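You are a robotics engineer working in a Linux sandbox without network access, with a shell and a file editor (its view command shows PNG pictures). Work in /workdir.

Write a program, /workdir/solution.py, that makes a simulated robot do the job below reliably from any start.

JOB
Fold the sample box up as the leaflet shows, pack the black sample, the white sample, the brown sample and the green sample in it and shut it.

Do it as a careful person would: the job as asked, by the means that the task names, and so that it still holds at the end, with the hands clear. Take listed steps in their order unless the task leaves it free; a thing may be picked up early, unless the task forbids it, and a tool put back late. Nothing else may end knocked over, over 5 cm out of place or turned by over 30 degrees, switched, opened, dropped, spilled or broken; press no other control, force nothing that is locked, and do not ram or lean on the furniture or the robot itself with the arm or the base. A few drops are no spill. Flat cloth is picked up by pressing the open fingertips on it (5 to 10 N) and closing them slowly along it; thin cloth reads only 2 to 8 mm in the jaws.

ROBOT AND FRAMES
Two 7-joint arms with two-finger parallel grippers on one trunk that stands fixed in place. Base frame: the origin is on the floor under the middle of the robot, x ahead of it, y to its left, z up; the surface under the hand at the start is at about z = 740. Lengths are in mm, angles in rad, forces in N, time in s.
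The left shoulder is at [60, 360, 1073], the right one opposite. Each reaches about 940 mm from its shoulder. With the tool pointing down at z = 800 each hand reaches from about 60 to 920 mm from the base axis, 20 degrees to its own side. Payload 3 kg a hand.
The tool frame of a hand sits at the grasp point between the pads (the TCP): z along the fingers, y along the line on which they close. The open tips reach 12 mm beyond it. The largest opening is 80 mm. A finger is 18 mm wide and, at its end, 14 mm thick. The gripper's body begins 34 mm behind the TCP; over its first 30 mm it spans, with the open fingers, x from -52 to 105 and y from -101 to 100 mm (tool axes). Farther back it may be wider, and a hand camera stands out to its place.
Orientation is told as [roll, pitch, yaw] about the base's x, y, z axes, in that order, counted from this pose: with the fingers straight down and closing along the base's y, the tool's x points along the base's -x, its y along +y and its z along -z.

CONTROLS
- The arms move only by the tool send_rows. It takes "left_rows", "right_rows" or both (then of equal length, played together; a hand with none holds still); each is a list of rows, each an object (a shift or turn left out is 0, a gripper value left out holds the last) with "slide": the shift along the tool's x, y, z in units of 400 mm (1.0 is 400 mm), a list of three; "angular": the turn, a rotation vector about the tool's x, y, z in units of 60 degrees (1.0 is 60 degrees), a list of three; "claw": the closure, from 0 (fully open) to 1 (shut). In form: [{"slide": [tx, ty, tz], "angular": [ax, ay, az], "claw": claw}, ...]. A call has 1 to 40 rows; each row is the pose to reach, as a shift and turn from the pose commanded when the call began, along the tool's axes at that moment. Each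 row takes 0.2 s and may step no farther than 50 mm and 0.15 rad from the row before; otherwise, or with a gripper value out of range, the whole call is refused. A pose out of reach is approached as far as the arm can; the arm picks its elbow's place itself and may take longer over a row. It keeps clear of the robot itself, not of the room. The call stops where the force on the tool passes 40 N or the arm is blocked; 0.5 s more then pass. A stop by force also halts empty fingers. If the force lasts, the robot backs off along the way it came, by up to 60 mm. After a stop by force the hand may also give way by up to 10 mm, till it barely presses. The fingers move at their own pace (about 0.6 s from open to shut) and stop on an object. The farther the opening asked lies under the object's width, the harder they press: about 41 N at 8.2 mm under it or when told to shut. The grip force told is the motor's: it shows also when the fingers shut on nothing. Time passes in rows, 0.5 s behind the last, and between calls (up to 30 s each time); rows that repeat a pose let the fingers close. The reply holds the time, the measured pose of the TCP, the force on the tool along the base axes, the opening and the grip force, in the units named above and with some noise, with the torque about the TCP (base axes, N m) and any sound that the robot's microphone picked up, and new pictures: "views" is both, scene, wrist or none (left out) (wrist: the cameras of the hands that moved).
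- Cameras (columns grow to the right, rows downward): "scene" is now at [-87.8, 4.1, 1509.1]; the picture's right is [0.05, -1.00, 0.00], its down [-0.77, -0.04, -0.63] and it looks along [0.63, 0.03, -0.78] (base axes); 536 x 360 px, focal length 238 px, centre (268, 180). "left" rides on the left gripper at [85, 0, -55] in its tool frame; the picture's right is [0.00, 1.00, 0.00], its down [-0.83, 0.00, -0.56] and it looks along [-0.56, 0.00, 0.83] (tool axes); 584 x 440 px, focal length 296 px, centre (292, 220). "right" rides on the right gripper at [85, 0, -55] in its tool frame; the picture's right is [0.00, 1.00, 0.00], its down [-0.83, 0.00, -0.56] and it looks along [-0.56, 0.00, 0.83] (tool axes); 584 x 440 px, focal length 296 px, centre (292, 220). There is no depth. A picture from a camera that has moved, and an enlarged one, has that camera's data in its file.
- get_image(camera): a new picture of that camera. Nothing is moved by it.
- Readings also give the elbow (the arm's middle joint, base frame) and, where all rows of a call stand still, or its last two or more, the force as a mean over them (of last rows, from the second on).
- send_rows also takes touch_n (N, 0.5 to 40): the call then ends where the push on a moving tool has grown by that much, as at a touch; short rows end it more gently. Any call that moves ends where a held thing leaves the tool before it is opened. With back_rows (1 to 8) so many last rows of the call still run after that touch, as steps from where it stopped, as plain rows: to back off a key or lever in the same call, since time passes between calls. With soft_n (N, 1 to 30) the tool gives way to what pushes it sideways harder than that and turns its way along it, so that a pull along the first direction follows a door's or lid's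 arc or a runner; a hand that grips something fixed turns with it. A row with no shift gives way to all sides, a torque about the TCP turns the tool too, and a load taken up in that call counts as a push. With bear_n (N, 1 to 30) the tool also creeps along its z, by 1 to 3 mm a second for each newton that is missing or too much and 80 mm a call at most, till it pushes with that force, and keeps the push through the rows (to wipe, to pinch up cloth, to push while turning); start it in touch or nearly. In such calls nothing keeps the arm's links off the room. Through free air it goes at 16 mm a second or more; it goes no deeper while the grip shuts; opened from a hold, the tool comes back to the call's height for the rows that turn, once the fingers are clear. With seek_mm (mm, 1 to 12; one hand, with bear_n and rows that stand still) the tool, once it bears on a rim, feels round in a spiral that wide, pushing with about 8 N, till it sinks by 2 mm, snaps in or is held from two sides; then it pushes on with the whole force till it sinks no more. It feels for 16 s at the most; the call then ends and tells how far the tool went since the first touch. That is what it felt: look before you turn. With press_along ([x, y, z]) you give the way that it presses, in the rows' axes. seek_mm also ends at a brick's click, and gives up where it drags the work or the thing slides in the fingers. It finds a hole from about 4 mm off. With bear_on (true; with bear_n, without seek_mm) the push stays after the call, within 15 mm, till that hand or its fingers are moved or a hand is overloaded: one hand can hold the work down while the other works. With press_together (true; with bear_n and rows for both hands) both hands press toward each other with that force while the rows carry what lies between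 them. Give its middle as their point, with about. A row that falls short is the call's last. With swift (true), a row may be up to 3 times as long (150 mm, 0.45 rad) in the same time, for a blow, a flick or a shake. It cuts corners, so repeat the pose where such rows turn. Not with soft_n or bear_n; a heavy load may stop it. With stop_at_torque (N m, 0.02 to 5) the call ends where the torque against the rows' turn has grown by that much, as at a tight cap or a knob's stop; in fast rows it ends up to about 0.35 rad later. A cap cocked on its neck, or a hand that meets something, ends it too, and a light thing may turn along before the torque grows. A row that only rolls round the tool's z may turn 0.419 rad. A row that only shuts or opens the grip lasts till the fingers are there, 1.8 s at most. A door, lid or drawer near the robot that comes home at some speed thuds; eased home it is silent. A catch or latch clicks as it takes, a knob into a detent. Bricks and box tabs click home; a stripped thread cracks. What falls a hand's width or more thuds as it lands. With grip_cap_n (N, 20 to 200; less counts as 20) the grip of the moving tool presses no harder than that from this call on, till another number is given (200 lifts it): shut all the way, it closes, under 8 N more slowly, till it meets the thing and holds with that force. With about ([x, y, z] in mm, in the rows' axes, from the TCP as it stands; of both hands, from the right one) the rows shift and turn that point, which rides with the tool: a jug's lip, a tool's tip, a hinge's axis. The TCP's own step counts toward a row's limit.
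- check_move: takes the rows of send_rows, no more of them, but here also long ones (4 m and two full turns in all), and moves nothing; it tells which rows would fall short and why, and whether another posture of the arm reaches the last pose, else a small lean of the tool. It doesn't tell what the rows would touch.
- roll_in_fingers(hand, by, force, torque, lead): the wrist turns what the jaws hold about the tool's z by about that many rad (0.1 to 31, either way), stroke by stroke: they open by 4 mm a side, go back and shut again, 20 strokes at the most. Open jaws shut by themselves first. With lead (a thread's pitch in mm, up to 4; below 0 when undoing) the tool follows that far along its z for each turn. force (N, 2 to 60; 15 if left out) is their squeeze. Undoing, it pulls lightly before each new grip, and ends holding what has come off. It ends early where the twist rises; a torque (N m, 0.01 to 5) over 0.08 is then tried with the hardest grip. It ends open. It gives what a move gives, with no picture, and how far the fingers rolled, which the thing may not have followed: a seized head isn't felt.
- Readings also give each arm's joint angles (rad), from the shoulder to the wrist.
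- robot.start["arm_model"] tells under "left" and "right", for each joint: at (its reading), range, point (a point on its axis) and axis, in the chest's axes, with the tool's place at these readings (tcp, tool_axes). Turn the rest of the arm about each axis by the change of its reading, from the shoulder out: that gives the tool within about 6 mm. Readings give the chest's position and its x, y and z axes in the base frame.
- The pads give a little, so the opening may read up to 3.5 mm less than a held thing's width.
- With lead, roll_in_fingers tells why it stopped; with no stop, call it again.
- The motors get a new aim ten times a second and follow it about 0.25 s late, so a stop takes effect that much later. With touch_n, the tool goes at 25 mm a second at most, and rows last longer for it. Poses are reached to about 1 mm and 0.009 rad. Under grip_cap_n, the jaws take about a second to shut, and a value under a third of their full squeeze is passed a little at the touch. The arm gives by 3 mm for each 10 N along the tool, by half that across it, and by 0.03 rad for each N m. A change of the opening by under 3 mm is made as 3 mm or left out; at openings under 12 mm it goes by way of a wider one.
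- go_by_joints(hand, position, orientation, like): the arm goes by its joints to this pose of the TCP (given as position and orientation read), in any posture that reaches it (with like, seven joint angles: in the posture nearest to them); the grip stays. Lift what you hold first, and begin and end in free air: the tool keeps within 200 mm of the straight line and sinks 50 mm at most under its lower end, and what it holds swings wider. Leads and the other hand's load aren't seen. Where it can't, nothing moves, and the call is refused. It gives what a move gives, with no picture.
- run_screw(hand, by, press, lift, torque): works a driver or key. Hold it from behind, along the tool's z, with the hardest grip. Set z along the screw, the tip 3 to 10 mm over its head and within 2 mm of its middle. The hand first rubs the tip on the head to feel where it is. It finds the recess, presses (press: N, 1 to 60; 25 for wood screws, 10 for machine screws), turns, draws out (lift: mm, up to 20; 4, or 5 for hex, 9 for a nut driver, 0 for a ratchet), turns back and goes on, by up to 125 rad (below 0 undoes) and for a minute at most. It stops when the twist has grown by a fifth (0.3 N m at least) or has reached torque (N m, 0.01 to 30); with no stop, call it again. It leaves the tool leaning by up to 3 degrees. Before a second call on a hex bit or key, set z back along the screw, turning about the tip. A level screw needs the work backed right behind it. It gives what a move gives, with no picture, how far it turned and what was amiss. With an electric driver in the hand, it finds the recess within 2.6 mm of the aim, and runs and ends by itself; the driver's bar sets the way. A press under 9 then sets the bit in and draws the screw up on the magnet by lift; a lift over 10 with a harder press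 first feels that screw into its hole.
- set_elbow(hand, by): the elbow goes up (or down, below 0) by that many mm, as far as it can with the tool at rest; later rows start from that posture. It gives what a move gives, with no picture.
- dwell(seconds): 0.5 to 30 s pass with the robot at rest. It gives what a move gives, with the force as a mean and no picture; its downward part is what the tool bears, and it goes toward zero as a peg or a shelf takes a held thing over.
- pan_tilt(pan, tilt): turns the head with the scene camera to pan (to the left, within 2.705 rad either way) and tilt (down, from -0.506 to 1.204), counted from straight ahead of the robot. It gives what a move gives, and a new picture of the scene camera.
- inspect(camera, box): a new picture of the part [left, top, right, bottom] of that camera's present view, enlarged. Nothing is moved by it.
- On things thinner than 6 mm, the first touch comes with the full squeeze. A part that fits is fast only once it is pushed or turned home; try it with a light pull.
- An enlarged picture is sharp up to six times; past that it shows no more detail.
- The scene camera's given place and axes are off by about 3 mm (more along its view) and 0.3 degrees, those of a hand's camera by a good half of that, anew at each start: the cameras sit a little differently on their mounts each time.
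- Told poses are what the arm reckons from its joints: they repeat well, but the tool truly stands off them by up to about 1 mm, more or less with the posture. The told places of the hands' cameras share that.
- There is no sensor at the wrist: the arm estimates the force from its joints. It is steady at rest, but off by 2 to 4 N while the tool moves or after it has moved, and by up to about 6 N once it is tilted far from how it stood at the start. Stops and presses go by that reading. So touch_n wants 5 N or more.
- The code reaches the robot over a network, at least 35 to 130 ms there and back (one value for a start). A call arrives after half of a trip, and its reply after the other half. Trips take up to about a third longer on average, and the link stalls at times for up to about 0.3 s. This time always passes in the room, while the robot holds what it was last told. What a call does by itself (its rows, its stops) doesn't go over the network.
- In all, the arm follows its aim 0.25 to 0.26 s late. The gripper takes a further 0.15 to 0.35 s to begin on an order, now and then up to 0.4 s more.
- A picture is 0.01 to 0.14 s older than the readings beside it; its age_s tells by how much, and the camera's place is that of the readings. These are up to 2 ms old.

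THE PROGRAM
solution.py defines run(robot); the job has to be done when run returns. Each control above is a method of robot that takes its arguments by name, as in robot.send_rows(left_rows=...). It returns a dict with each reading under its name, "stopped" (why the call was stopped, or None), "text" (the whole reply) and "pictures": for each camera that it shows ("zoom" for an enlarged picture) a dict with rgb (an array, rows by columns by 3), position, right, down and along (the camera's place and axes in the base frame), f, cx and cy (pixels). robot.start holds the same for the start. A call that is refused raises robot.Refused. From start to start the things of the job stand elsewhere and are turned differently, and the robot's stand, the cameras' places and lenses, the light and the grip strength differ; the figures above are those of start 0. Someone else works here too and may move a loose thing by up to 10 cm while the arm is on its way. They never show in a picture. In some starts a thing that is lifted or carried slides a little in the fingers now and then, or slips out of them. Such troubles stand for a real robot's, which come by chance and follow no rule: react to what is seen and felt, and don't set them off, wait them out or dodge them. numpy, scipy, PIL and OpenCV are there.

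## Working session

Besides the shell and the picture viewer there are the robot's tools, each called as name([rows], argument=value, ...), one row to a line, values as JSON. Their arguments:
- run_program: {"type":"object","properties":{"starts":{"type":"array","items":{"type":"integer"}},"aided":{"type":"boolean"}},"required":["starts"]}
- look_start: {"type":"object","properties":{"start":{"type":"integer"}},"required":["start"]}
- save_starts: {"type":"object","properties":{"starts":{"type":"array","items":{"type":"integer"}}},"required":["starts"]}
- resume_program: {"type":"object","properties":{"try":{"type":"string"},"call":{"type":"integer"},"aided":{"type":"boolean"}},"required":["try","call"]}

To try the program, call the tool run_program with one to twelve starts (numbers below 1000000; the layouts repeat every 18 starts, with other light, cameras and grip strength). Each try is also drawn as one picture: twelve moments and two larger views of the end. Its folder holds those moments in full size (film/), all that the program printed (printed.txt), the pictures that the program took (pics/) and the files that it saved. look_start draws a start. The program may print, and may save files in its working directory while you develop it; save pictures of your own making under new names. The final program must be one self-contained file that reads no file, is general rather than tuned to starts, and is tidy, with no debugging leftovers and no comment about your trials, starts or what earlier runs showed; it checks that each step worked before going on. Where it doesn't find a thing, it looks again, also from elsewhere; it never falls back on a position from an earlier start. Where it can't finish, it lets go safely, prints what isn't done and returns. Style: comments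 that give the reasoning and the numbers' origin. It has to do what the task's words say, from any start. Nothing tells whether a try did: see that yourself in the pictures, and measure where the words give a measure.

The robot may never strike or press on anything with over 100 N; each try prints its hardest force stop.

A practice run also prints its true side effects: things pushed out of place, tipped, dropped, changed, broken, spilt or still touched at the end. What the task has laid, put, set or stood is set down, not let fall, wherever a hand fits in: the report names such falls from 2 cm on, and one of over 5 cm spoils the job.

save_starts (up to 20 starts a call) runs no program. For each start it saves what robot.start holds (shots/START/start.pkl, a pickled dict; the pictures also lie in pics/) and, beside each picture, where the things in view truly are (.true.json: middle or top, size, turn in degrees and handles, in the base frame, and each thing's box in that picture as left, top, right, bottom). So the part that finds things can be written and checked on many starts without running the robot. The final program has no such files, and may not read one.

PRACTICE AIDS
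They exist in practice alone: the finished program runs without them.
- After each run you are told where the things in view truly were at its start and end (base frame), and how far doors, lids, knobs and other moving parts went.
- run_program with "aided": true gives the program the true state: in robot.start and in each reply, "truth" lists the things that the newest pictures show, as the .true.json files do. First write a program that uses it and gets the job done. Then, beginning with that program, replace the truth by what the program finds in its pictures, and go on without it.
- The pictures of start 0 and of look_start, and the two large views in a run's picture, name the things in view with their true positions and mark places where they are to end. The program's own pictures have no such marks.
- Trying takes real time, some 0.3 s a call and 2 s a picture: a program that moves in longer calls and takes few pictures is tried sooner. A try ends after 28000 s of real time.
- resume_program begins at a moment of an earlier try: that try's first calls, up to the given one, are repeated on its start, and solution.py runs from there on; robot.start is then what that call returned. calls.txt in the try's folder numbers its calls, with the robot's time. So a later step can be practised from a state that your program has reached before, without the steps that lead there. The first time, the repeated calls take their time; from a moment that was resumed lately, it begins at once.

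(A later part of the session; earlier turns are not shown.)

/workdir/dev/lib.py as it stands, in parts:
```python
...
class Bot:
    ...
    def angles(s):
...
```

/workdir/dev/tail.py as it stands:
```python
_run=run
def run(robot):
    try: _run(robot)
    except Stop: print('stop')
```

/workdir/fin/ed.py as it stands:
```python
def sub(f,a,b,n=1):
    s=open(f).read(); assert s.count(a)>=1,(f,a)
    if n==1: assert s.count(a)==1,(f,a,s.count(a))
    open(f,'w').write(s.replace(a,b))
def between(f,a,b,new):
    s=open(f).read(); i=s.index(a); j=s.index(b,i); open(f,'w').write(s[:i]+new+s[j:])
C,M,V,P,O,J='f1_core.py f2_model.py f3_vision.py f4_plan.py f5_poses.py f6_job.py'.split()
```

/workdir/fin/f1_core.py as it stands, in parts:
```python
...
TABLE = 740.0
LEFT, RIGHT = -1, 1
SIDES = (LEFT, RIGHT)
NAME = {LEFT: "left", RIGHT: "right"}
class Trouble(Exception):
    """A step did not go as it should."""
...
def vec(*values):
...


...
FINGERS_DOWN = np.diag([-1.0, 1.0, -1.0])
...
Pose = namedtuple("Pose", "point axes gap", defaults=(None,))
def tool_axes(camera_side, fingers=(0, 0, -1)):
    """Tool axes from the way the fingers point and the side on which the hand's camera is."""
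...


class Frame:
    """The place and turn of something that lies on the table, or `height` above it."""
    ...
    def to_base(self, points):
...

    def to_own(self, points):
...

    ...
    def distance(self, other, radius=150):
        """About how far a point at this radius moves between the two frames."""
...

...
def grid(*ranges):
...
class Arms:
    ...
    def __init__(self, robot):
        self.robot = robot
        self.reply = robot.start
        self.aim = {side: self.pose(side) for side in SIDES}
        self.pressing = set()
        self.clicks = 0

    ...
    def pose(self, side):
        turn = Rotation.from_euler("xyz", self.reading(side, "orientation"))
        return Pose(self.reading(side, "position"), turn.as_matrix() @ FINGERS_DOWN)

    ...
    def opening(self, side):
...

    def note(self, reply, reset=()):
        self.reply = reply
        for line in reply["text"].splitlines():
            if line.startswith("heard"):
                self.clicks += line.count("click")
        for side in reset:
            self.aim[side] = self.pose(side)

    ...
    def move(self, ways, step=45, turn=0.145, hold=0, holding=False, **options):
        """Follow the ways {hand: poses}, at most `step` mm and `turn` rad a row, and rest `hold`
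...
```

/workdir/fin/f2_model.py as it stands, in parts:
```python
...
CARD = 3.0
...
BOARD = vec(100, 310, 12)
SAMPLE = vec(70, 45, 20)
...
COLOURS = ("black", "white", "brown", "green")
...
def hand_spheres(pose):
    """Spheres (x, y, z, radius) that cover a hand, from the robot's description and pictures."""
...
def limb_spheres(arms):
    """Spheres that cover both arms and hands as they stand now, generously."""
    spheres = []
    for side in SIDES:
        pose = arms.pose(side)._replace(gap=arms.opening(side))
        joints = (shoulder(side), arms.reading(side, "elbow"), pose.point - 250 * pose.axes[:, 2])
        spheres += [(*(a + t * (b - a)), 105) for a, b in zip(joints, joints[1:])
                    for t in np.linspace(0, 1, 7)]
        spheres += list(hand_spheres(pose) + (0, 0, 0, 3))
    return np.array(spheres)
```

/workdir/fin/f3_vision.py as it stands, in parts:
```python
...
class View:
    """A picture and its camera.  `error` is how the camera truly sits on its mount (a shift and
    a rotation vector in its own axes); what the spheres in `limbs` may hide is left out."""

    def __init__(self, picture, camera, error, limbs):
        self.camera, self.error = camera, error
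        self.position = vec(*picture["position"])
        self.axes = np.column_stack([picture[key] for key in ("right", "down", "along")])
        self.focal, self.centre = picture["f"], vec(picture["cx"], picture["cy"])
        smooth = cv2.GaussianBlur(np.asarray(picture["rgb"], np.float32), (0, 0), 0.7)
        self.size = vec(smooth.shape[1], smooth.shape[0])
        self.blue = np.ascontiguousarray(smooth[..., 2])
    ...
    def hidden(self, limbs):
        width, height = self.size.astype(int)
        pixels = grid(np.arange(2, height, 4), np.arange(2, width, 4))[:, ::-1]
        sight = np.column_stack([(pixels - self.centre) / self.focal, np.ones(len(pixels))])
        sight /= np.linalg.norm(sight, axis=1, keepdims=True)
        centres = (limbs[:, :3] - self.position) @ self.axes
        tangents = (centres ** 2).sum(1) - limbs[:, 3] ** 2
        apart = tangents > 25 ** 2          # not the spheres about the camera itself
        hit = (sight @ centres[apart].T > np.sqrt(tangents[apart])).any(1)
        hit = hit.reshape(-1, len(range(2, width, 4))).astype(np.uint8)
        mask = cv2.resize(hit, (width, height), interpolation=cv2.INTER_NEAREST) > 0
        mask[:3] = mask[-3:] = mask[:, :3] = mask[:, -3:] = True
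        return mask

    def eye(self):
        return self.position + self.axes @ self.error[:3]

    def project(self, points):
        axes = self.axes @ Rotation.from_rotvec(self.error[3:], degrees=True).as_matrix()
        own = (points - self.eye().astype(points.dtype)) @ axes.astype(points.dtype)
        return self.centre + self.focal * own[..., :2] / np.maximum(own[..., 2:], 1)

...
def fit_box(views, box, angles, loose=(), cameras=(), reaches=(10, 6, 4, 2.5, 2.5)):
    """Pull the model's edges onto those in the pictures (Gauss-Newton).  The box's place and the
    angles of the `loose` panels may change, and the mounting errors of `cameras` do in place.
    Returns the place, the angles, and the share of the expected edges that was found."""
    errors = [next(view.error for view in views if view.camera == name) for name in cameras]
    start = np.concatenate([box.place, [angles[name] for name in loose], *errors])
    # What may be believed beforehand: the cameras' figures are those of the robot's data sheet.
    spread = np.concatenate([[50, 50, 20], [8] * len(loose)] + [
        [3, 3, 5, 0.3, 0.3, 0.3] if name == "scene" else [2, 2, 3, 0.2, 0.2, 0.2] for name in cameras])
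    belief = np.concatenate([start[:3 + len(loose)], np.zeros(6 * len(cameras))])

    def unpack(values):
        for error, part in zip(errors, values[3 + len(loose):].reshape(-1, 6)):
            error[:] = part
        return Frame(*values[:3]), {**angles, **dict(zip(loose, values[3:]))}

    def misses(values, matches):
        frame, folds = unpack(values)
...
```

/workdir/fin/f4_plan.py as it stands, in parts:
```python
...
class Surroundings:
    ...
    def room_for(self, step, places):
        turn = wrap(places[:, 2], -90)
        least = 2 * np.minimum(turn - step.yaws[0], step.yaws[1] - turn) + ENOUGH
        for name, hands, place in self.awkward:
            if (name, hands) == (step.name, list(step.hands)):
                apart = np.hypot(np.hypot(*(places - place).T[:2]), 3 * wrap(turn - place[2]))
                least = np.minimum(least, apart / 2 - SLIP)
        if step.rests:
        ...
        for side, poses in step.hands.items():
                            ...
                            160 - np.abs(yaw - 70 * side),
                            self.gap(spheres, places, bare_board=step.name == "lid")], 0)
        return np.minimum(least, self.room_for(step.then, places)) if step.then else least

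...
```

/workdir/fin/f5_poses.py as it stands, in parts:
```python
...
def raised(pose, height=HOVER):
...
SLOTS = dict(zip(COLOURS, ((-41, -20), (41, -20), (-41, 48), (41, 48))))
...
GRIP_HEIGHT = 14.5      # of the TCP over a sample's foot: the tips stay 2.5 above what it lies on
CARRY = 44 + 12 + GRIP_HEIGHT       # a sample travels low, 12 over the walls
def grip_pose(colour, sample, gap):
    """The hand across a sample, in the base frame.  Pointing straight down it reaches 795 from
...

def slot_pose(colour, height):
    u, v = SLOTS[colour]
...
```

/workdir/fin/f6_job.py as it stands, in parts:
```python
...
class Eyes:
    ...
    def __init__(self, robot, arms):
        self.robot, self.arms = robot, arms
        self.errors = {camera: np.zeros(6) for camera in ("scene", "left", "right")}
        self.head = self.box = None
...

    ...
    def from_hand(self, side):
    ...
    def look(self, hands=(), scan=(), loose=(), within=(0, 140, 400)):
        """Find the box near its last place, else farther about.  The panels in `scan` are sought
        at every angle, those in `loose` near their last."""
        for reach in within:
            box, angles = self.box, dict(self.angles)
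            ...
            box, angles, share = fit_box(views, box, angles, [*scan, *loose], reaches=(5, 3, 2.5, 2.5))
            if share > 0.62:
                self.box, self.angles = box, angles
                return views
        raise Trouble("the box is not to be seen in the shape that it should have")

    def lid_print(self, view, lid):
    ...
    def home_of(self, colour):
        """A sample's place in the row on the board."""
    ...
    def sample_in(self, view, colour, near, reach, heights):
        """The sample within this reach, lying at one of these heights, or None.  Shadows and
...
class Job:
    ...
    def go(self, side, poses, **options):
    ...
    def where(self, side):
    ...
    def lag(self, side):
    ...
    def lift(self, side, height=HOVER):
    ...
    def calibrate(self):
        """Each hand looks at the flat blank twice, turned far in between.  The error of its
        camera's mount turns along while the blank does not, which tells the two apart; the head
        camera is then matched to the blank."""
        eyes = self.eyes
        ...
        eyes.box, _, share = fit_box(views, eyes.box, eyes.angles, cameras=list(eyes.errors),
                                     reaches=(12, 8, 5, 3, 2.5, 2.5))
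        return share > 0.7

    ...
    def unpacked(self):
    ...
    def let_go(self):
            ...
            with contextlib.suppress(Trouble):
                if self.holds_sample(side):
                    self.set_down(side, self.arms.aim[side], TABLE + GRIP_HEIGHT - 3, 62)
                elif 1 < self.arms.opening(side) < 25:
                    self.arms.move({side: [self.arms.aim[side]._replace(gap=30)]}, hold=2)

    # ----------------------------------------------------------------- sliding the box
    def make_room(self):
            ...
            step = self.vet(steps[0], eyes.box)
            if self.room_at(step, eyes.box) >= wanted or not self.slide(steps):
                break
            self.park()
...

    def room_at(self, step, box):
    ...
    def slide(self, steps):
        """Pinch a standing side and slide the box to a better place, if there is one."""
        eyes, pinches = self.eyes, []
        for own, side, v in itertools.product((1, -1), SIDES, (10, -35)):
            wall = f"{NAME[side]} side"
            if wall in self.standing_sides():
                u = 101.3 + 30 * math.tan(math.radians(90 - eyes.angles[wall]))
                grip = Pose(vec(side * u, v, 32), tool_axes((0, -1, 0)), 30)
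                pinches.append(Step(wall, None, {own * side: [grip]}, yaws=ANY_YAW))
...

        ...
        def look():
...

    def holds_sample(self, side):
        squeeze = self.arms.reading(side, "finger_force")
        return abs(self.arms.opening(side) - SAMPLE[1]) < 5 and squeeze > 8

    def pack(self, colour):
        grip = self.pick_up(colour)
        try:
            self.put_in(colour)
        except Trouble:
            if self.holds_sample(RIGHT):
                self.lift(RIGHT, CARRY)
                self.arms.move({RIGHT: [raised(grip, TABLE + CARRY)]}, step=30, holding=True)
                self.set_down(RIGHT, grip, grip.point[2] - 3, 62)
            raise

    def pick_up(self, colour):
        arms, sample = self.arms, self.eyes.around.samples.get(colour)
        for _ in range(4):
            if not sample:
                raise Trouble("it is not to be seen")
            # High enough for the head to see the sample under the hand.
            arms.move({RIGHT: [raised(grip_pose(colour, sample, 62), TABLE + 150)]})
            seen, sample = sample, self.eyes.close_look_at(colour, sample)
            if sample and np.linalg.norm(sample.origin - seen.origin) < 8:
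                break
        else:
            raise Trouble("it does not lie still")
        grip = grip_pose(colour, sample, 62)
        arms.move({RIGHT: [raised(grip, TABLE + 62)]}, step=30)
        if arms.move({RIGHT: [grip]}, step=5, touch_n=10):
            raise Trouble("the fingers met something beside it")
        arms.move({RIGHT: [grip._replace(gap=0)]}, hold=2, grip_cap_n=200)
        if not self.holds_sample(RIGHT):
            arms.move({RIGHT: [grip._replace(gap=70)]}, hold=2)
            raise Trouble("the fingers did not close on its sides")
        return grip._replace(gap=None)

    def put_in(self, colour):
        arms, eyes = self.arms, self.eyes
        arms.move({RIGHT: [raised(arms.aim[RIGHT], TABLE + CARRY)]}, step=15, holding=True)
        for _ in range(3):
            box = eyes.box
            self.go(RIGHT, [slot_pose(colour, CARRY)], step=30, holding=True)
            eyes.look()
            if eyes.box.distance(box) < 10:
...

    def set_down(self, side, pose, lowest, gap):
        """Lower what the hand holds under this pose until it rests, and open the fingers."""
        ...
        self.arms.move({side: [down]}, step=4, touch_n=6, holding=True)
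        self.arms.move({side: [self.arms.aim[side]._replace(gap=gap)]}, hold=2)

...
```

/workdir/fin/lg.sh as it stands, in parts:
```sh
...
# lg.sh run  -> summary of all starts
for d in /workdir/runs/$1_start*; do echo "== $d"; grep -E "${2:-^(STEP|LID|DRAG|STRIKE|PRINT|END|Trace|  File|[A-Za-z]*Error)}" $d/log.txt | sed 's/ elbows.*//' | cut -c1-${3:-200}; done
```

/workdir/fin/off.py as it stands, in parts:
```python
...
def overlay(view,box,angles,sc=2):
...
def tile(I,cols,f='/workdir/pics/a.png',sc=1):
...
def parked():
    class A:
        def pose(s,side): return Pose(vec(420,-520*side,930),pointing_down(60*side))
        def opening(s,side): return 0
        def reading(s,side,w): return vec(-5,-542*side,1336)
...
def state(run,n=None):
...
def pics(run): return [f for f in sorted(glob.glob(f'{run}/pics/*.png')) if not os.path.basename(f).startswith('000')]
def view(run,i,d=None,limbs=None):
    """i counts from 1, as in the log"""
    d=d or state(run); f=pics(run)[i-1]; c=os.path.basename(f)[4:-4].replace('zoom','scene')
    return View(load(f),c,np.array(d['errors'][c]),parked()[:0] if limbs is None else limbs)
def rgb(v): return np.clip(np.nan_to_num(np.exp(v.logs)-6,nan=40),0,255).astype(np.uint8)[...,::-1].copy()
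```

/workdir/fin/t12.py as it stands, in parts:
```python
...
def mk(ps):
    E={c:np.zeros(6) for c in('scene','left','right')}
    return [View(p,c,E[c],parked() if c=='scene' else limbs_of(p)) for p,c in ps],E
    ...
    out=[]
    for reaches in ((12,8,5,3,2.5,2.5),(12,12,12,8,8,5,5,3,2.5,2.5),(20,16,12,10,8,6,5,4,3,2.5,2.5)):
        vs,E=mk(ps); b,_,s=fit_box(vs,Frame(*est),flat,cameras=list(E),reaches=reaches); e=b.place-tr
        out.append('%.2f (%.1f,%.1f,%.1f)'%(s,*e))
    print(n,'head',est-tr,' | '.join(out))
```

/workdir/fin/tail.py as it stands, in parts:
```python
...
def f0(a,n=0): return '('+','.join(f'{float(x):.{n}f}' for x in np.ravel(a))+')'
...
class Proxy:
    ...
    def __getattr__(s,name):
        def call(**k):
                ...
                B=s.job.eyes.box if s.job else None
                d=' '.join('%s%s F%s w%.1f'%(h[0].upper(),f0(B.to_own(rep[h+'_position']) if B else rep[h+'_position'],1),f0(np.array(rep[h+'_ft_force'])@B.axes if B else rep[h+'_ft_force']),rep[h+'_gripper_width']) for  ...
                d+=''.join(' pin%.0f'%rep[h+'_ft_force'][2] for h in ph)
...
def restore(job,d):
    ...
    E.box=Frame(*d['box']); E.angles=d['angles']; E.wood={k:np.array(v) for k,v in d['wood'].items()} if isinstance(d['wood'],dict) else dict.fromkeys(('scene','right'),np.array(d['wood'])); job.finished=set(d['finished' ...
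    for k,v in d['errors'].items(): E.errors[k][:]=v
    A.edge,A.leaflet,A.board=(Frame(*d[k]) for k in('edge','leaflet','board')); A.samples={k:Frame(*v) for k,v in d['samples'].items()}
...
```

```bash
cd /workdir/fin; export PYTHONPATH=/workdir/fin; cat > /tmp/e3.py <<'E'
from ed import *
sub(V,'''    """A picture and its camera.  `error` is how the camera truly sits on its mount (a shift and
    a rotation vector in its own axes); what the spheres in `limbs` may hide is left out."""''',
'''    """A picture and its camera.  `error` is how the camera truly sits on its mount (a shift and
    a rotation vector in its own axes) and how far in x and y its arm stands off what it reckons.
    What the spheres in `limbs` may hide is left out."""''')
sub(V,"centres = (limbs[:, :3] - self.position) @ self.axes","centres = (limbs[:, :3] - self.eye()) @ self.axes")
sub(V,"return self.position + self.axes @ self.error[:3]","return self.position + self.axes @ self.error[:3] + (*self.error[6:], 0)")
sub(V,"Rotation.from_rotvec(self.error[3:], degrees=True)","Rotation.from_rotvec(self.error[3:6], degrees=True)")
sub(V,'''        [3, 3, 5, 0.3, 0.3, 0.3] if name == "scene" else [2, 2, 3, 0.2, 0.2, 0.2] for name in cameras])
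    belief = np.concatenate([start[:3 + len(loose)], np.zeros(6 * len(cameras))])''',
'''        [3, 3, 5, 0.3, 0.3, 0.3, 0.1, 0.1] if name == "scene" else [2, 2, 3, 0.2, 0.2, 0.2, 1.5, 1.5]
        for name in cameras])
    belief = np.concatenate([start[:3 + len(loose)], np.zeros(8 * len(cameras))])''')
sub(V,"reshape(-1, 6)","reshape(-1, 8)")
sub(J,"np.zeros(6) for camera","np.zeros(8) for camera")
sub(C,'''        self.reply = robot.start
        self.aim''','''        self.reply = robot.start
        self.offset = dict.fromkeys(SIDES, np.zeros(3))     # of the true TCP from the reckoned one
        self.aim''')
sub(C,'''Pose(self.reading(side, "position"), turn.as_matrix() @ FINGERS_DOWN)''','''Pose(self.reading(side, "position") + self.offset[side], turn.as_matrix() @ FINGERS_DOWN)''')
sub(J,'''        camera's mount turns along while the blank does not, which tells the two apart; the head
        camera is then matched to the blank."""''','''        camera's mount turns along while the blank does not, which tells the two apart; the arms
        and the head camera are then matched to each other by the blank."""''')
sub(J,'''                                     reaches=(12, 8, 5, 3, 2.5, 2.5))
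        return share > 0.7''','''                                     reaches=(12, 12, 8, 8, 5, 3, 2.5, 2.5))
        self.arms.offset = {side: vec(*eyes.errors[NAME[side]][6:], 0) for side in SIDES}
        self.arms.aim = {side: self.arms.pose(side) for side in SIDES}
        return share > 0.7''')
sub('tail.py',"for k,v in d['errors'].items(): E.errors[k][:]=v","for k,v in d['errors'].items(): E.errors[k][:len(v)]=v\n    job.arms.offset={s:vec(*E.errors[NAME[s]][6:],0) for s in SIDES}; job.arms.aim={s:job.arms.pose(s) for s in SIDES}")
sub('tail.py',"f0(B.to_own(rep[h+'_position']) if B","f0(B.to_own(rep[h+'_position']+s.job.arms.offset[LEFT if h=='left' else RIGHT]) if B")
sub('off.py',"np.array(d['errors'][c]),","np.r_[d['errors'][c],0,0][:8],")
sub('t12.py',"np.zeros(6)","np.zeros(8)")
sub('t12.py',"for reaches in ((12,8,5,3,2.5,2.5),(12,12,12,8,8,5,5,3,2.5,2.5),(20,16,12,10,8,6,5,4,3,2.5,2.5)):","for reaches in ((12,8,5,3,2.5,2.5),(12,12,8,8,5,3,2.5,2.5)):")
sub('t12.py',"' | '.join(out))","' | '.join(out),'L',E['left'][6:],'R',E['right'][6:])")
E
python3 /tmp/e3.py; python3 t12.py
```

```text
Traceback (most recent call last):
  File "/workdir/fin/t12.py", line 1, in <module>
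    from off import *
  File "/workdir/fin/off.py", line 3, in <module>
    exec(compile(src,'sol','exec'))
    ~~~~^^^^^^^^^^^^^^^^^^^^^^^^^^^
  File "sol", line 18, in <module>
    c=np.zeros((H,W,3),np.uint8); c[:i.shape[0],:i.shape[1]]=i; J.append(c)
    ^^
ModuleNotFoundError: No module named 'cv2'
```

```bash
cd /workdir/fin; echo $PYTHONPATH; grep -c offset f1_core.py; python3 t12.py
```

```text
2
069_start38 head [-0.8  0.6 -0.1] 0.99 (0.9,-1.3,-0.2) | 0.99 (0.9,-1.3,-0.2) L [-0.7  0.5] R [ 0.6 -0.2]
069_start39 head [-0.6 -1.6  0.3] 1.00 (-0.9,-1.0,0.3) | 1.00 (-1.0,-1.0,0.3) L [-0.9  0. ] R [0.9 0.1]
069_start40 head [-4.6 -0.4  0.5] 1.00 (-1.6,0.2,0.4) | 1.00 (-1.6,0.2,0.4) L [0.2 0.3] R [-0.1 -0.3]
069_start41 head [ 1.3 -2.6  0.3] 0.99 (-0.7,1.7,0.2) | 0.99 (-0.7,1.7,0.2) L [0.5 0.5] R [-0.3 -0.5]
069_start42 head [3.5 0.2 0.4] 0.99 (0.8,1.2,0.5) | 0.99 (0.7,1.2,0.4) L [-0.  -0.6] R [-0.  1.]
069_start43 head [3.  4.3 0.2] 1.00 (0.5,0.6,0.1) | 1.00 (0.5,0.6,0.1) L [ 0.4 -1.5] R [-0.9  2. ]
069_start44 head [ 7.2 -1.9 -0.1] 1.00 (-0.7,-0.7,0.0) | 1.00 (-0.7,-0.7,0.0) L [0.5 0.6] R [ 0.2 -0.8]
069_start45 head [-6.3  1.4 -0.1] 1.00 (-0.5,-0.6,-0.2) | 1.00 (-0.5,-0.6,-0.2) L [-0.6  0. ] R [0.4 0. ]
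069_start46 head [ 0.5 -2.4 -0.3] 0.99 (0.2,-0.4,-0.3) | 0.99 (0.2,-0.4,-0.3) L [-0.6 -0.2] R [0.3 0.3]
069_start47 head [0.7 2.3 0.2] 0.99 (0.1,0.4,0.1) | 0.99 (0.1,0.4,0.1) L [ 0. -1.] R [-0.7  0.6]
069_start49 head [-4.8 -0.4  0.6] 1.00 (0.4,-0.9,0.4) | 1.00 (0.4,-0.9,0.4) L [-1.   0.3] R [ 0.6 -0.3]
069_start50 head [0.  3.6 0.1] 1.00 (-0.4,0.4,0.2) | 1.00 (-0.4,0.4,0.2) L [ 0.1 -0.7] R [0.1 1. ]
077_start36 head [-4.1 -2.6 -0.2] 0.99 (0.3,0.6,-0.1) | 0.99 (0.3,0.6,-0.1) L [ 0.8 -0.1] R [-0.8 -0. ]
077_start37 head [-4.7  1.2  0. ] 0.99 (-1.5,-0.3,-0.0) | 0.99 (-1.5,-0.3,-0.0) L [0.5 0.9] R [-0.6 -1.2]
077_start38 head [-0.8  0.6 -0.1] 0.99 (1.0,-1.3,-0.2) | 0.99 (1.0,-1.3,-0.2) L [-0.6  0.5] R [ 0.5 -0.2]
077_start40 head [-4.5 -0.3  0.5] 1.00 (-1.3,0.2,0.4) | 0.99 (-1.3,0.2,0.4) L [0.2 0.2] R [-0.2 -0.2]
077_start45 head [-6.2  1.4 -0.1] 1.00 (-0.5,-0.8,-0.2) | 1.00 (-0.5,-0.9,-0.2) L [-0.9 -0.1] R [0.6 0.1]
077_start46 head [ 0.4 -2.8 -0.4] 0.99 (0.1,-0.5,-0.3) | 0.99 (0.1,-0.5,-0.3) L [-0.6 -0.2] R [0.3 0.3]
077_start48 head [ 5.4 -3.3 -0.3] 0.99 (0.1,-0.9,-0.4) | 0.99 (0.1,-0.9,-0.4) L [-0.8  0.1] R [ 1.1 -0.4]
077_start51 head [-1.1 -1.9  0.3] 0.99 (-1.4,0.4,0.5) | 0.99 (-1.4,0.4,0.5) L [0.7 0.3] R [-0.6 -0.5]
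077_start52 head [-6.7  0.4  0.1] 0.97 (-1.3,-0.2,0.1) | 1.00 (0.4,-0.8,0.1) L [-0.8  0.3] R [ 0.4 -0.3]
077_start53 head [ 6.   0.5 -0.3] 0.99 (-0.6,-1.6,-0.3) | 0.99 (-0.6,-1.6,-0.3) L [-1.   2.8] R [ 1.2 -2.2]
```

```bash
cd /workdir/fin; cat > /tmp/e4.py <<'E'
import sys; sys.path.insert(0,'/workdir/fin')
from ed import *
sub(J,"reaches=(12, 12, 8, 8, 5, 3, 2.5, 2.5))","reaches=(12, 12, 8, 8, 5, 5, 3, 2.5, 2.5))")
sub(M,'''        spheres += list(hand_spheres(pose) + (0, 0, 0, 3))
''','''        spheres += list(hand_spheres(pose) + (0, 0, 0, 3))
        if arms.holds_sample(side):
            spheres += [(*(pose.point + pose.axes @ (x, y, 4)), 20) for x in (-28, 0, 28) for y in (-12, 12)]
''')
sub(M,"cover both arms and hands as they stand now, generously.","cover both arms, the hands and what they hold as they stand now, generously.")
sub(C,'''    def note(self, reply''','''    def holds_sample(self, side):
        return abs(self.opening(side) - SAMPLE[1]) < 5 and self.reading(side, "finger_force") > 8

    def note(self, reply''')
between(J,"    def holds_sample(self, side):","    def set_down(",'''    def pack(self, colour):
        try:
            sample = self.locate(colour)
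            # One that slipped out of the fingers may have fallen into its place.
            if lies_packed(sample, self.eyes.box, self.unpacked()[1:]):
                return
            grip = self.pick_up(colour, sample)
        except OutOfReach as trouble:
            # Sliding the box would not help here.
            raise Trouble(trouble) from trouble
        try:
            self.put_in(colour)
        except Trouble:
            if self.arms.holds_sample(RIGHT):
                self.lift(RIGHT, CARRY)
                self.arms.move({RIGHT: [raised(grip, TABLE + CARRY)]}, step=30, holding=True)
                self.set_down(RIGHT, grip, grip.point[2] - 3)
            raise

    def locate(self, colour):
        """A sample as the hand's camera sees it from above: where the head saw it, else wherever
        it may have stayed or fallen."""
        eyes = self.eyes
        spots = [eyes.around.samples.get(colour), eyes.home_of(colour)]
        spots += [Frame(*eyes.box.to_base((u, 15, 0))[:2], eyes.box.yaw) for u in (200, 40)]
        for spot in filter(None, spots):
            for _ in range(3):
                self.arms.move({RIGHT: [survey_pose(colour, spot)]}, hold=1)
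                sample = eyes.sample_in(eyes.from_hand(RIGHT), colour, spot.origin, 140, [BOARD[2], CARD])
                if not sample:
                    break
                if np.linalg.norm((sample.origin - spot.origin)[:2]) < 15:
                    return sample
                spot = sample
        raise Trouble("it is not to be seen")

    def pick_up(self, colour, sample):
        arms = self.arms
        # In the box there is less room for the fingers than on the board.
        inside = (np.abs(self.eyes.box.to_own(sample.origin)[:2]) < 90).all()
        grip = grip_pose(colour, sample, 53 if inside else 60)
        arms.move({RIGHT: [raised(grip, TABLE + 100), raised(grip, TABLE + 62)]}, step=30)
        grip = grip._replace(point=grip.point + arms.lag(RIGHT) * (1, 1, 0))
        arms.move({RIGHT: [raised(grip, TABLE + 58), grip]}, step=5, touch_n=10)
        # Half the sample's height between the fingers is enough to hold it.
        if arms.pose(RIGHT).point[2] > grip.point[2] + 8:
            raise Trouble("the fingers met something beside it")
        arms.move({RIGHT: [arms.aim[RIGHT]._replace(gap=0)]}, hold=2, grip_cap_n=200)
        if not arms.holds_sample(RIGHT):
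            arms.move({RIGHT: [arms.aim[RIGHT]._replace(gap=80 if arms.opening(RIGHT) > 50 else 53)]}, hold=2)
            raise Trouble("the fingers did not close on its sides")
        return grip._replace(gap=None)

    def put_in(self, colour):
        arms, eyes = self.arms, self.eyes
        arms.move({RIGHT: [raised(arms.aim[RIGHT], TABLE + CARRY)]}, step=15, holding=True)
        # In along its own row, so that it never hangs over a sample that is packed already.
        over = slot_pose(colour, CARRY)
        way = [over._replace(point=vec(150, *over.point[1:]))] if self.where(RIGHT)[0] > 150 else []
        for _ in range(3):
            box = eyes.box
            self.go(RIGHT, way + [over], step=30, holding=True)
            eyes.look(hands=[RIGHT])
            if eyes.box.distance(box) < 10:
                break
            way = []
        # Down to just over the other samples, and on with the arm's lag taken out.
        if self.go(RIGHT, [slot_pose(colour, CARRY - 6), slot_pose(colour, 42)], step=5, touch_n=6,
                   holding=True) or not arms.holds_sample(RIGHT):
            raise Trouble("it did not go down between the walls")
        slot = slot_pose(colour, 38)
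        slot = eyes.box.pose(slot._replace(point=slot.point + self.lag(RIGHT) * (1, 1, 0)))
        floor = TABLE + CARD + GRIP_HEIGHT
        arms.move({RIGHT: [slot, slot._replace(point=vec(*slot.point[:2], floor - 4))]}, step=4,
                  touch_n=6, holding=True)
        if arms.pose(RIGHT).point[2] > floor + 13 or not arms.holds_sample(RIGHT):
            raise Trouble("it did not go down to the floor")
        self.finished.add(f"{colour} sample")
        arms.move({RIGHT: [arms.aim[RIGHT]._replace(gap=SAMPLE[1] + 4.5)]}, hold=2)

''')
sub(J,"def set_down(self, side, pose, lowest, gap):","def set_down(self, side, pose, lowest):")
sub(J,"self.arms.move({side: [self.arms.aim[side]._replace(gap=gap)]}, hold=2)","self.arms.move({side: [self.arms.aim[side]._replace(gap=53)]}, hold=2)")
sub(J,'''                if self.holds_sample(side):
                    self.set_down(side, self.arms.aim[side], TABLE + GRIP_HEIGHT - 3, 62)
                elif 1 < self.arms.opening(side) < 25:
                    self.arms.move({side: [self.arms.aim[side]._replace(gap=30)]}, hold=2)
''','''                if self.arms.holds_sample(side):
                    self.set_down(side, self.arms.aim[side], TABLE + GRIP_HEIGHT - 3)
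                elif 1 < self.arms.opening(side) < 25:
                    self.arms.move({side: [self.arms.aim[side]._replace(gap=30)]}, hold=2)
                # Half bent panels may stand higher than the walls.
                self.lift(side, 130)
''')
sub(O,"def slot_pose(colour, height):",'''def survey_pose(colour, sample):
    """The hand's camera nearly straight over a sample.  Seen aslant, its faces blur its outline
    and its polished top mirrors the lamps."""
    axes = grip_pose(colour, sample, 60).axes
    return Pose(vec(*sample.place[:2], TABLE + 100) - 35 * axes[:, 0], axes, 60)


def lies_packed(sample, box, others):
    """Whether a sample lies between the walls and leaves room for the others and the fingers."""
    corners = box.to_own(sample.to_base(grid((-0.5, 0.5), (-0.5, 0.5), [0]) * SAMPLE))[:, :2]
    low, high = corners.min(0), corners.max(0)
    return (low > (-103, -77)).all() and (high < (103, 79)).all() and all(
        ((low > SLOTS[other] + half) | (high < SLOTS[other] - half)).any()
        for other in others for half in (vec(37, 24), vec(15, 41)))


def slot_pose(colour, height):''')
sub(P,'bare_board=step.name == "lid")','bare_board=step.name.endswith(("sample", "lid")))')
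sub(J,'''                u = 101.3 + 30 * math.tan(math.radians(90 - eyes.angles[wall]))
                grip = Pose(vec(side * u, v, 32), tool_axes((0, -1, 0)), 30)''','''                u = 101.3 + (height - 2) * math.tan(math.radians(90 - eyes.angles[wall]))
                grip = Pose(vec(side * u, v, height), tool_axes((0, -1, 0)), 30)''')
sub(J,'''        eyes, pinches = self.eyes, []
''','''        eyes, pinches = self.eyes, []
        # Low on the wall, but with the fingertips above any samples.
        height = 32 if len(self.unpacked()) == len(COLOURS) else 39
''')
sub(J,'''            if self.room_at(step, eyes.box) >= wanted or not self.slide(steps):
                break''','''            # A sample that is not where it was may lie in the way of the box.
            astray = step.name.endswith("sample") and self.unpacked()[0] not in eyes.around.samples
            if self.room_at(step, eyes.box) >= wanted or astray or not self.slide(steps):
                break''')
E
python3 /tmp/e4.py; ls /workdir/runs/069_start38/*.json; grep -E "STEP|PRINT" /workdir/runs/069_start38/log.txt | tail -12 | cut -c1-100
```

```text
/workdir/runs/069_start38/state_126.json
/workdir/runs/069_start38/state_170.json
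/workdir/runs/069_start38/state_228.json
/workdir/runs/069_start38/state_23.json
/workdir/runs/069_start38/state_261.json
/workdir/runs/069_start38/state_298.json
/workdir/runs/069_start38/state_333.json
/workdir/runs/069_start38/state_356.json
/workdir/runs/069_start38/state_379.json
/workdir/runs/069_start38/state_402.json
/workdir/runs/069_start38/state_425.json
/workdir/runs/069_start38/state_55.json
/workdir/runs/069_start38/state_89.json
STEP #299 t=535 left wing ['left', 'right'] room 47 elbows (-24,534,1336) (-25,-534,1336)
STEP #335 t=590 black sample ['right'] room 29 elbows (-25,535,1335) (-25,-535,1336)
PRINT #350 Trouble with the black sample: the box is not to be seen in the shape that it should have
STEP #358 t=619 black sample ['right'] room 29 elbows (-25,535,1335) (-25,-535,1336)
PRINT #373 Trouble with the black sample: the box is not to be seen in the shape that it should have
STEP #381 t=648 black sample ['right'] room 29 elbows (-25,535,1335) (-24,-534,1336)
PRINT #396 Trouble with the black sample: the box is not to be seen in the shape that it should have
STEP #404 t=677 black sample ['right'] room 29 elbows (-25,535,1335) (-25,-535,1335)
PRINT #419 Trouble with the black sample: the box is not to be seen in the shape that it should have
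STEP #427 t=707 black sample ['right'] room 29 elbows (-26,536,1335) (-25,-534,1336)
PRINT #442 Trouble with the black sample: the box is not to be seen in the shape that it should have
PRINT stopped the black sample failed five times
```

```bash
cd /workdir/fin; ./mk.py state=/workdir/runs/069_start38/state_333.json
```

```text
2069 lines
```

resume_program(try="069_start38", call=333, aided=true)

```text
start 38: the program ran to its end; ended at 761 s after 108 calls; force stops 0; side effects: none; picture: runs/079_start38/film.png
truly, at the start (base frame, mm): sample box middle [479.0, 181.0, 741.0], turned -101.0 degrees; sample middle [340.0, -150.0, 762.0], turned -81.0 degrees; sample box inside top [481.0, 181.0, 743.0], turned -101.0 degrees; sample middle [417.0, -143.0, 762.0], turned -89.0 degrees; sample middle [495.0, -135.0, 762.0], turned -87.0 degrees; sample middle [572.0, -128.0, 762.0], turned -79.0 degrees; sample board middle [456.0, -139.0, 746.0], turned -84.0 degrees; sample box right back ear middle [556.0, 41.0, 741.0], turned to 0.0 degrees (shut 90.0, open 0.0); sample box back wall middle [581.0, 161.0, 741.0], turned to -0.0 degrees (shut 90.0, open 0.0); sample box left side middle [503.0, 302.0, 741.0], turned to 0.0 degrees (shut 90.0, open 0.0); sample box right side middle [455.0, 61.0, 741.0], turned to 0.0 degrees (shut 90.0, open 0.0); sample box left back ear middle [604.0, 282.0, 741.0], turned to 0.0 degrees (shut 90.0, open 0.0); sample box front wall middle [378.0, 202.0, 741.0], turned to -0.0 degrees (shut 90.0, open 0.0); sample box wall top middle [354.0, 206.0, 741.0], turned to -0.0 degrees (shut 90.0, open 0.0); sample box left front ear middle [400.0, 323.0, 741.0], turned to -0.0 degrees (shut 90.0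, open 0.0); sample box right lid wing middle [657.0, 30.0, 741.0], turned to 0.0 degrees (shut 90.0, open 0.0)
truly, at the end (base frame, mm): sample box middle [444.0, 34.0, 741.0], turned -81.0 degrees; sample middle [419.0, 72.0, 753.0], turned -82.0 degrees; sample box inside top [446.0, 34.0, 743.0], turned -81.0 degrees; sample middle [431.0, -8.0, 753.0], turned -81.0 degrees; sample middle [486.0, 85.0, 753.0], turned -81.0 degrees; sample middle [498.0, 4.0, 753.0], turned -82.0 degrees; box leaflet middle [756.0, 551.0, 873.0], turned -109.0 degrees; drop cloth middle [778.0, -390.0, 765.0], its own corners [[858.0, -487.0, 747.0], [811.0, -393.0, 741.0], [860.0, -312.0, 780.0], [696.0, -386.0, 743.0]], 16% lying open
truly, parts that move: sample box right back ear turns from 90 (shut) to 0 (open) degrees: 0 at the start, -20.4 to 150.9 on the way, 89.4 at the end; sample box back wall turns from 90 (shut) to 0 (open) degrees: -0 at the start, -0.9 to 90.6 on the way, 90.6 at the end; sample box left side turns from 90 (shut) to 0 (open) degrees: 0 at the start, 0 to 144.2 on the way, 89.3 at the end; sample box right side turns from 90 (shut) to 0 (open) degrees: 0 at the start, 0 to 143.2 on the way, 88.7 at the end; sample box left back ear turns from 90 (shut) to 0 (open) degrees: 0 at the start, -23 to 146.1 on the way, 90 at the end; sample box front wall turns from 90 (shut) to 0 (open) degrees: -0 at the start, -0 to 90.8 on the way, 89.4 at the end; sample box wall top turns from 90 (shut) to 0 (open) degrees: -0 at the start, -0 to 98.3 on the way, 79.7 at the end; sample box left front ear turns from 90 (shut) to 0 (open) degrees: -0 at the start, -23.1 to 152.4 on the way, 89.5 at the end
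```

```bash
cd /workdir/fin; d=$(ls -d /workdir/runs/*_start38 | tail -1); echo $d; grep -E "STEP|PRINT|LOOK|SAMPLE|END|LID|Error|File" $d/log.txt | sed 's/ fw .*//; s/ elbows.*//' | cut -c1-170
```

```text
/workdir/runs/079_start38
 LOOK #335 p2 share (0.73) (445.9,32.2,-81.0) err (0.9,-1.8,-0.0)
STEP #339 t=591 black sample ['right'] room 31
 SAMPLE #341 p5 black right reach 140 h12 0.78 (338,-154,-82) err(-3.5,2.8,-1.0) z12 h3 0.61 (337,-146,-85) err(3.8,3.0,-4.0) z12
 LOOK #351 p10 share (0.62,0.65) (446.3,32.4,-80.8) err (1.3,-1.6,0.2)
 LOOK #358 p11 share (0.72) (446.2,32.8,-81.1) err (0.2,-2.2,-0.1)
STEP #362 t=621 white sample ['right'] room 30
 SAMPLE #364 p14 white right reach 140 h12 1.00 (416,-147,92) err(3.5,-1.0,1.0) z12 h3 0.73 (417,-143,91) err(-0.2,-0.2,0.0) z12
 LOOK #371 p16 share (0.66) (446.5,33.0,-81.0) err (0.5,-2.0,0.0)
 LOOK #377 p17 share (0.71) (446.2,32.7,-81.1) err (0.2,-2.3,-0.1)
STEP #381 t=645 brown sample ['right'] room 30
 SAMPLE #383 p20 brown right reach 140 h12 0.97 (495,-139,-87) err(-3.9,0.7,-1.0) z12 h3 0.66 (495,-137,91) err(1.7,-0.5,-3.0) z12
 LOOK #390 p22 share (0.67) (446.3,33.1,-81.1) err (0.3,-1.9,-0.1)
 LOOK #397 p23 share (0.72) (446.2,32.9,-81.1) err (0.2,-2.1,-0.1)
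STEP #401 t=672 green sample ['right'] room 28
 SAMPLE #403 p26 green right reach 140 h12 0.80 (572,-132,-79) err(-4.2,0.8,0.0) z12 h3 0.67 (572,-129,-81) err(-0.6,-0.2,-2.0) z12
 LOOK #410 p28 share (0.67) (446.1,33.1,-81.1) err (0.1,-1.9,-0.1)
 LOOK #417 p29 share (0.74) (446.1,32.9,-81.1) err (0.1,-2.1,-0.1)
STEP #419 t=698 lid ['left', 'right'] room 28
 LOOK #423 p33 share (0.72) (446.2,33.0,-81.2) err (0.2,-2.0,-0.2)
LID {90: 0.95, 91: 0.34, 89: 0.32, 76: 0.12} seen 0.56
END #441 t=761 real=200 ['black sample', 'brown sample', 'flap', 'front wall', 'green sample', 'left ears', 'left side', 'left wing', 'lid', 'right ears', 'right side', '
```

```bash
cd /workdir/fin; cat > t14.py <<'E'
from t12 import *
R='/workdir/runs/079_start38'; d=state(R,340); I=[]
box=Frame(446.2,32.5,-81); ang=d['angles']
print([os.path.basename(f) for f in pics(R)[:11]])
for p in (2,9,10):
    v=view(R,p,d); I.append(overlay(v,box,ang,1))
tile(I,3,sc=1)
E
python3 t14.py
```

```text
['377_zoom.png', '378_scene.png', '379_zoom.png', '380_zoom.png', '381_zoom.png', '385_right.png', '391_zoom.png', '392_right.png', '393_zoom.png', '394_zoom.png', '395_right.png']Traceback (most recent call last):
  File "/workdir/fin/t14.py", line 6, in <module>
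    v=view(R,p,d); I.append(overlay(v,box,ang,1))
  File "/workdir/fin/off.py", line 37, in view
    return View(load(f),c,np.r_[d['errors'][c],0,0][:8],parked()[:0] if limbs is None else limbs)
                                                        ~~~~~~^^
  File "/workdir/fin/off.py", line 28, in parked
    return limb_spheres(A())
  File "sol", line 402, in limb_spheres
AttributeError: 'A' object has no attribute 'holds_sample'
```

View /workdir/pics/a.png

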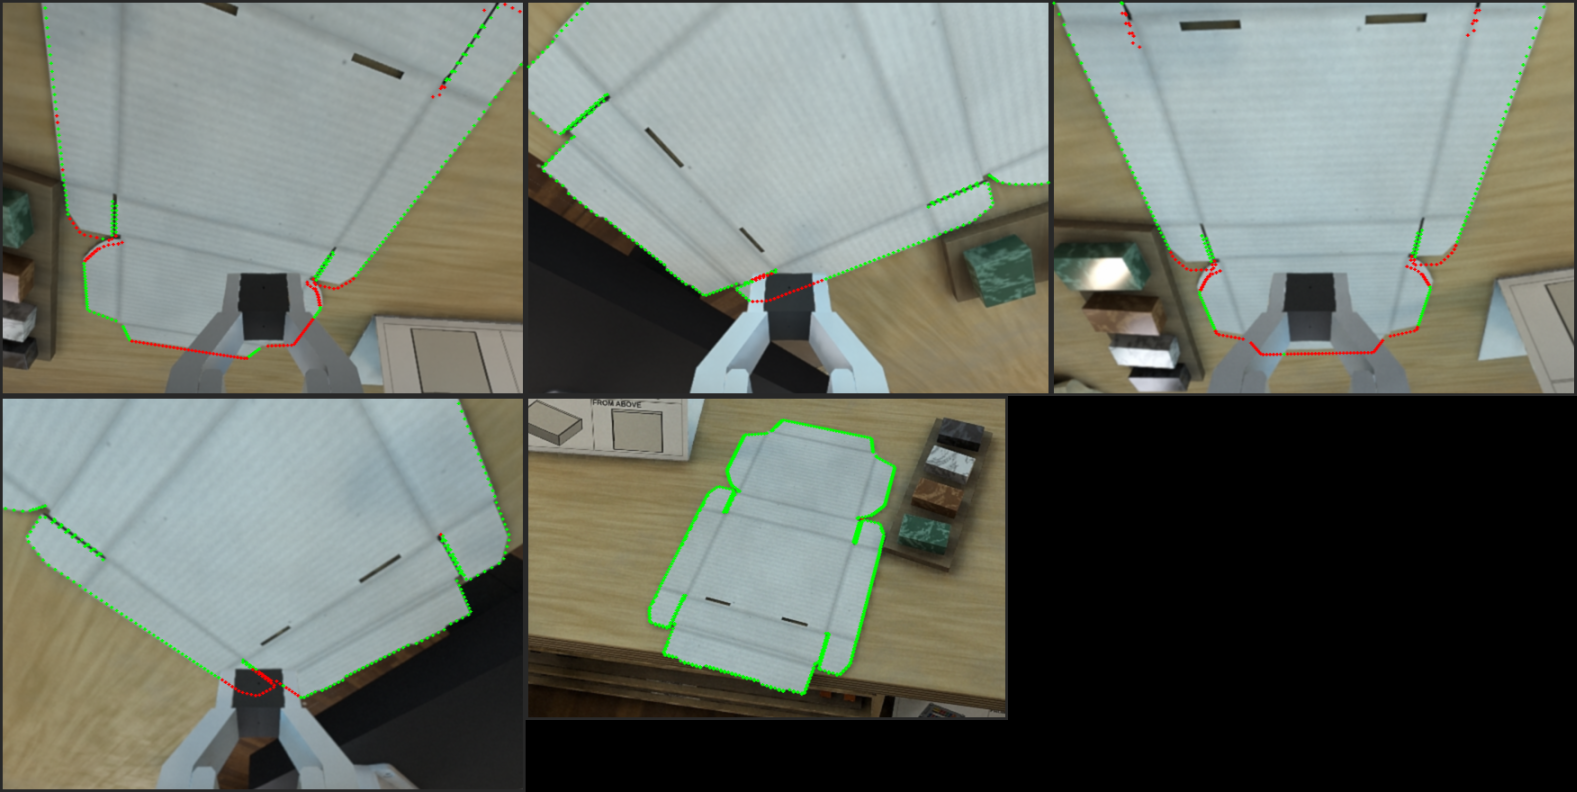

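```bash
cd /workdir/fin; sed -i 's/        def opening(s,side): return 0/        def opening(s,side): return 0\n        def holds_sample(s,side): return False/' off.py; sed -i 's/for p in (2,9,10)/for p in (3,7,8)/' t14.py; python3 t14.py
```

```text
['377_zoom.png', '378_scene.png', '379_zoom.png', '380_zoom.png', '381_zoom.png', '385_right.png', '391_zoom.png', '392_right.png', '393_zoom.png', '394_zoom.png', '395_right.png']
```

View /workdir/pics/a.png

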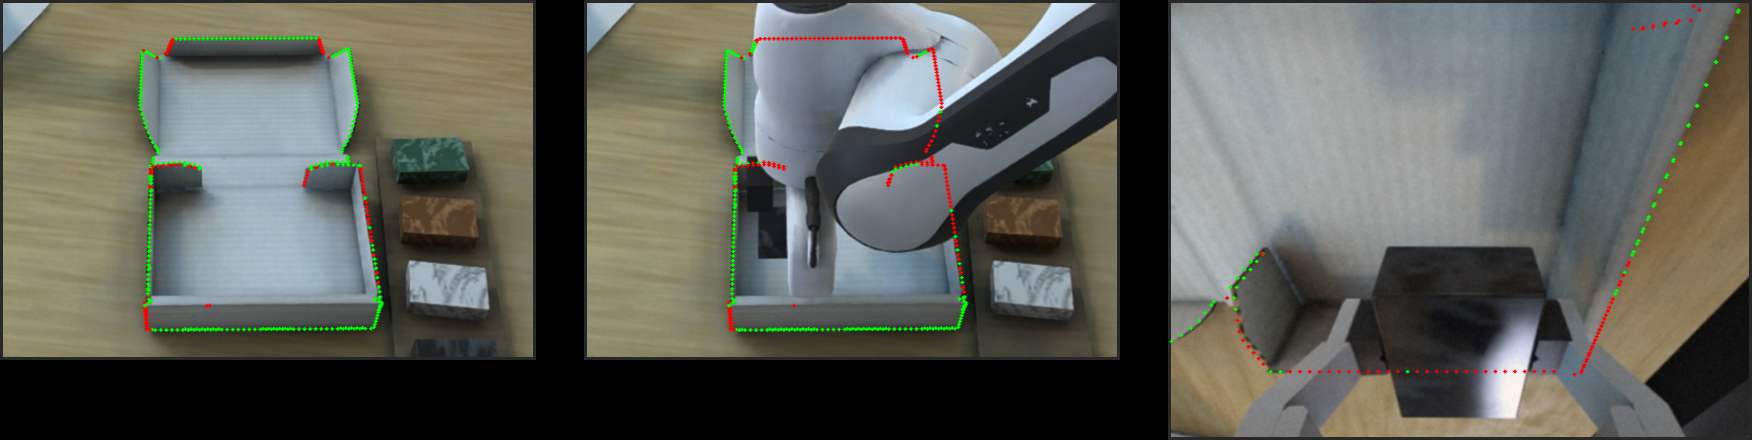

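```bash
cd /workdir/fin; cat > /tmp/e5.py <<'E'
import sys; sys.path.insert(0,'/workdir/fin')
from ed import *
sub(J,'''        at every angle, those in `loose` near their last."""
        for reach in within:''','''        at every angle, those in `loose` near their last.  A right fit finds over 0.7 of the
        edges, or less where faces lie in shade; a wrong one stays under a half."""
        best = (0,)
        for reach in within:''')
sub(J,'''            if share > 0.62:
                self.box, self.angles = box, angles
                return views
        raise Trouble("the box is not to be seen in the shape that it should have")
''','''            best = max(best, (share, box, angles, views), key=lambda fit: fit[0])
            if best[0] > (0.53 if reach else 0.7):
                break
        if best[0] <= 0.53:
            raise Trouble("the box is not to be seen in the shape that it should have")
        _, self.box, self.angles, views = best
        return views
''')
E
python3 /tmp/e5.py; ./mk.py
```

```text
2074 lines
```

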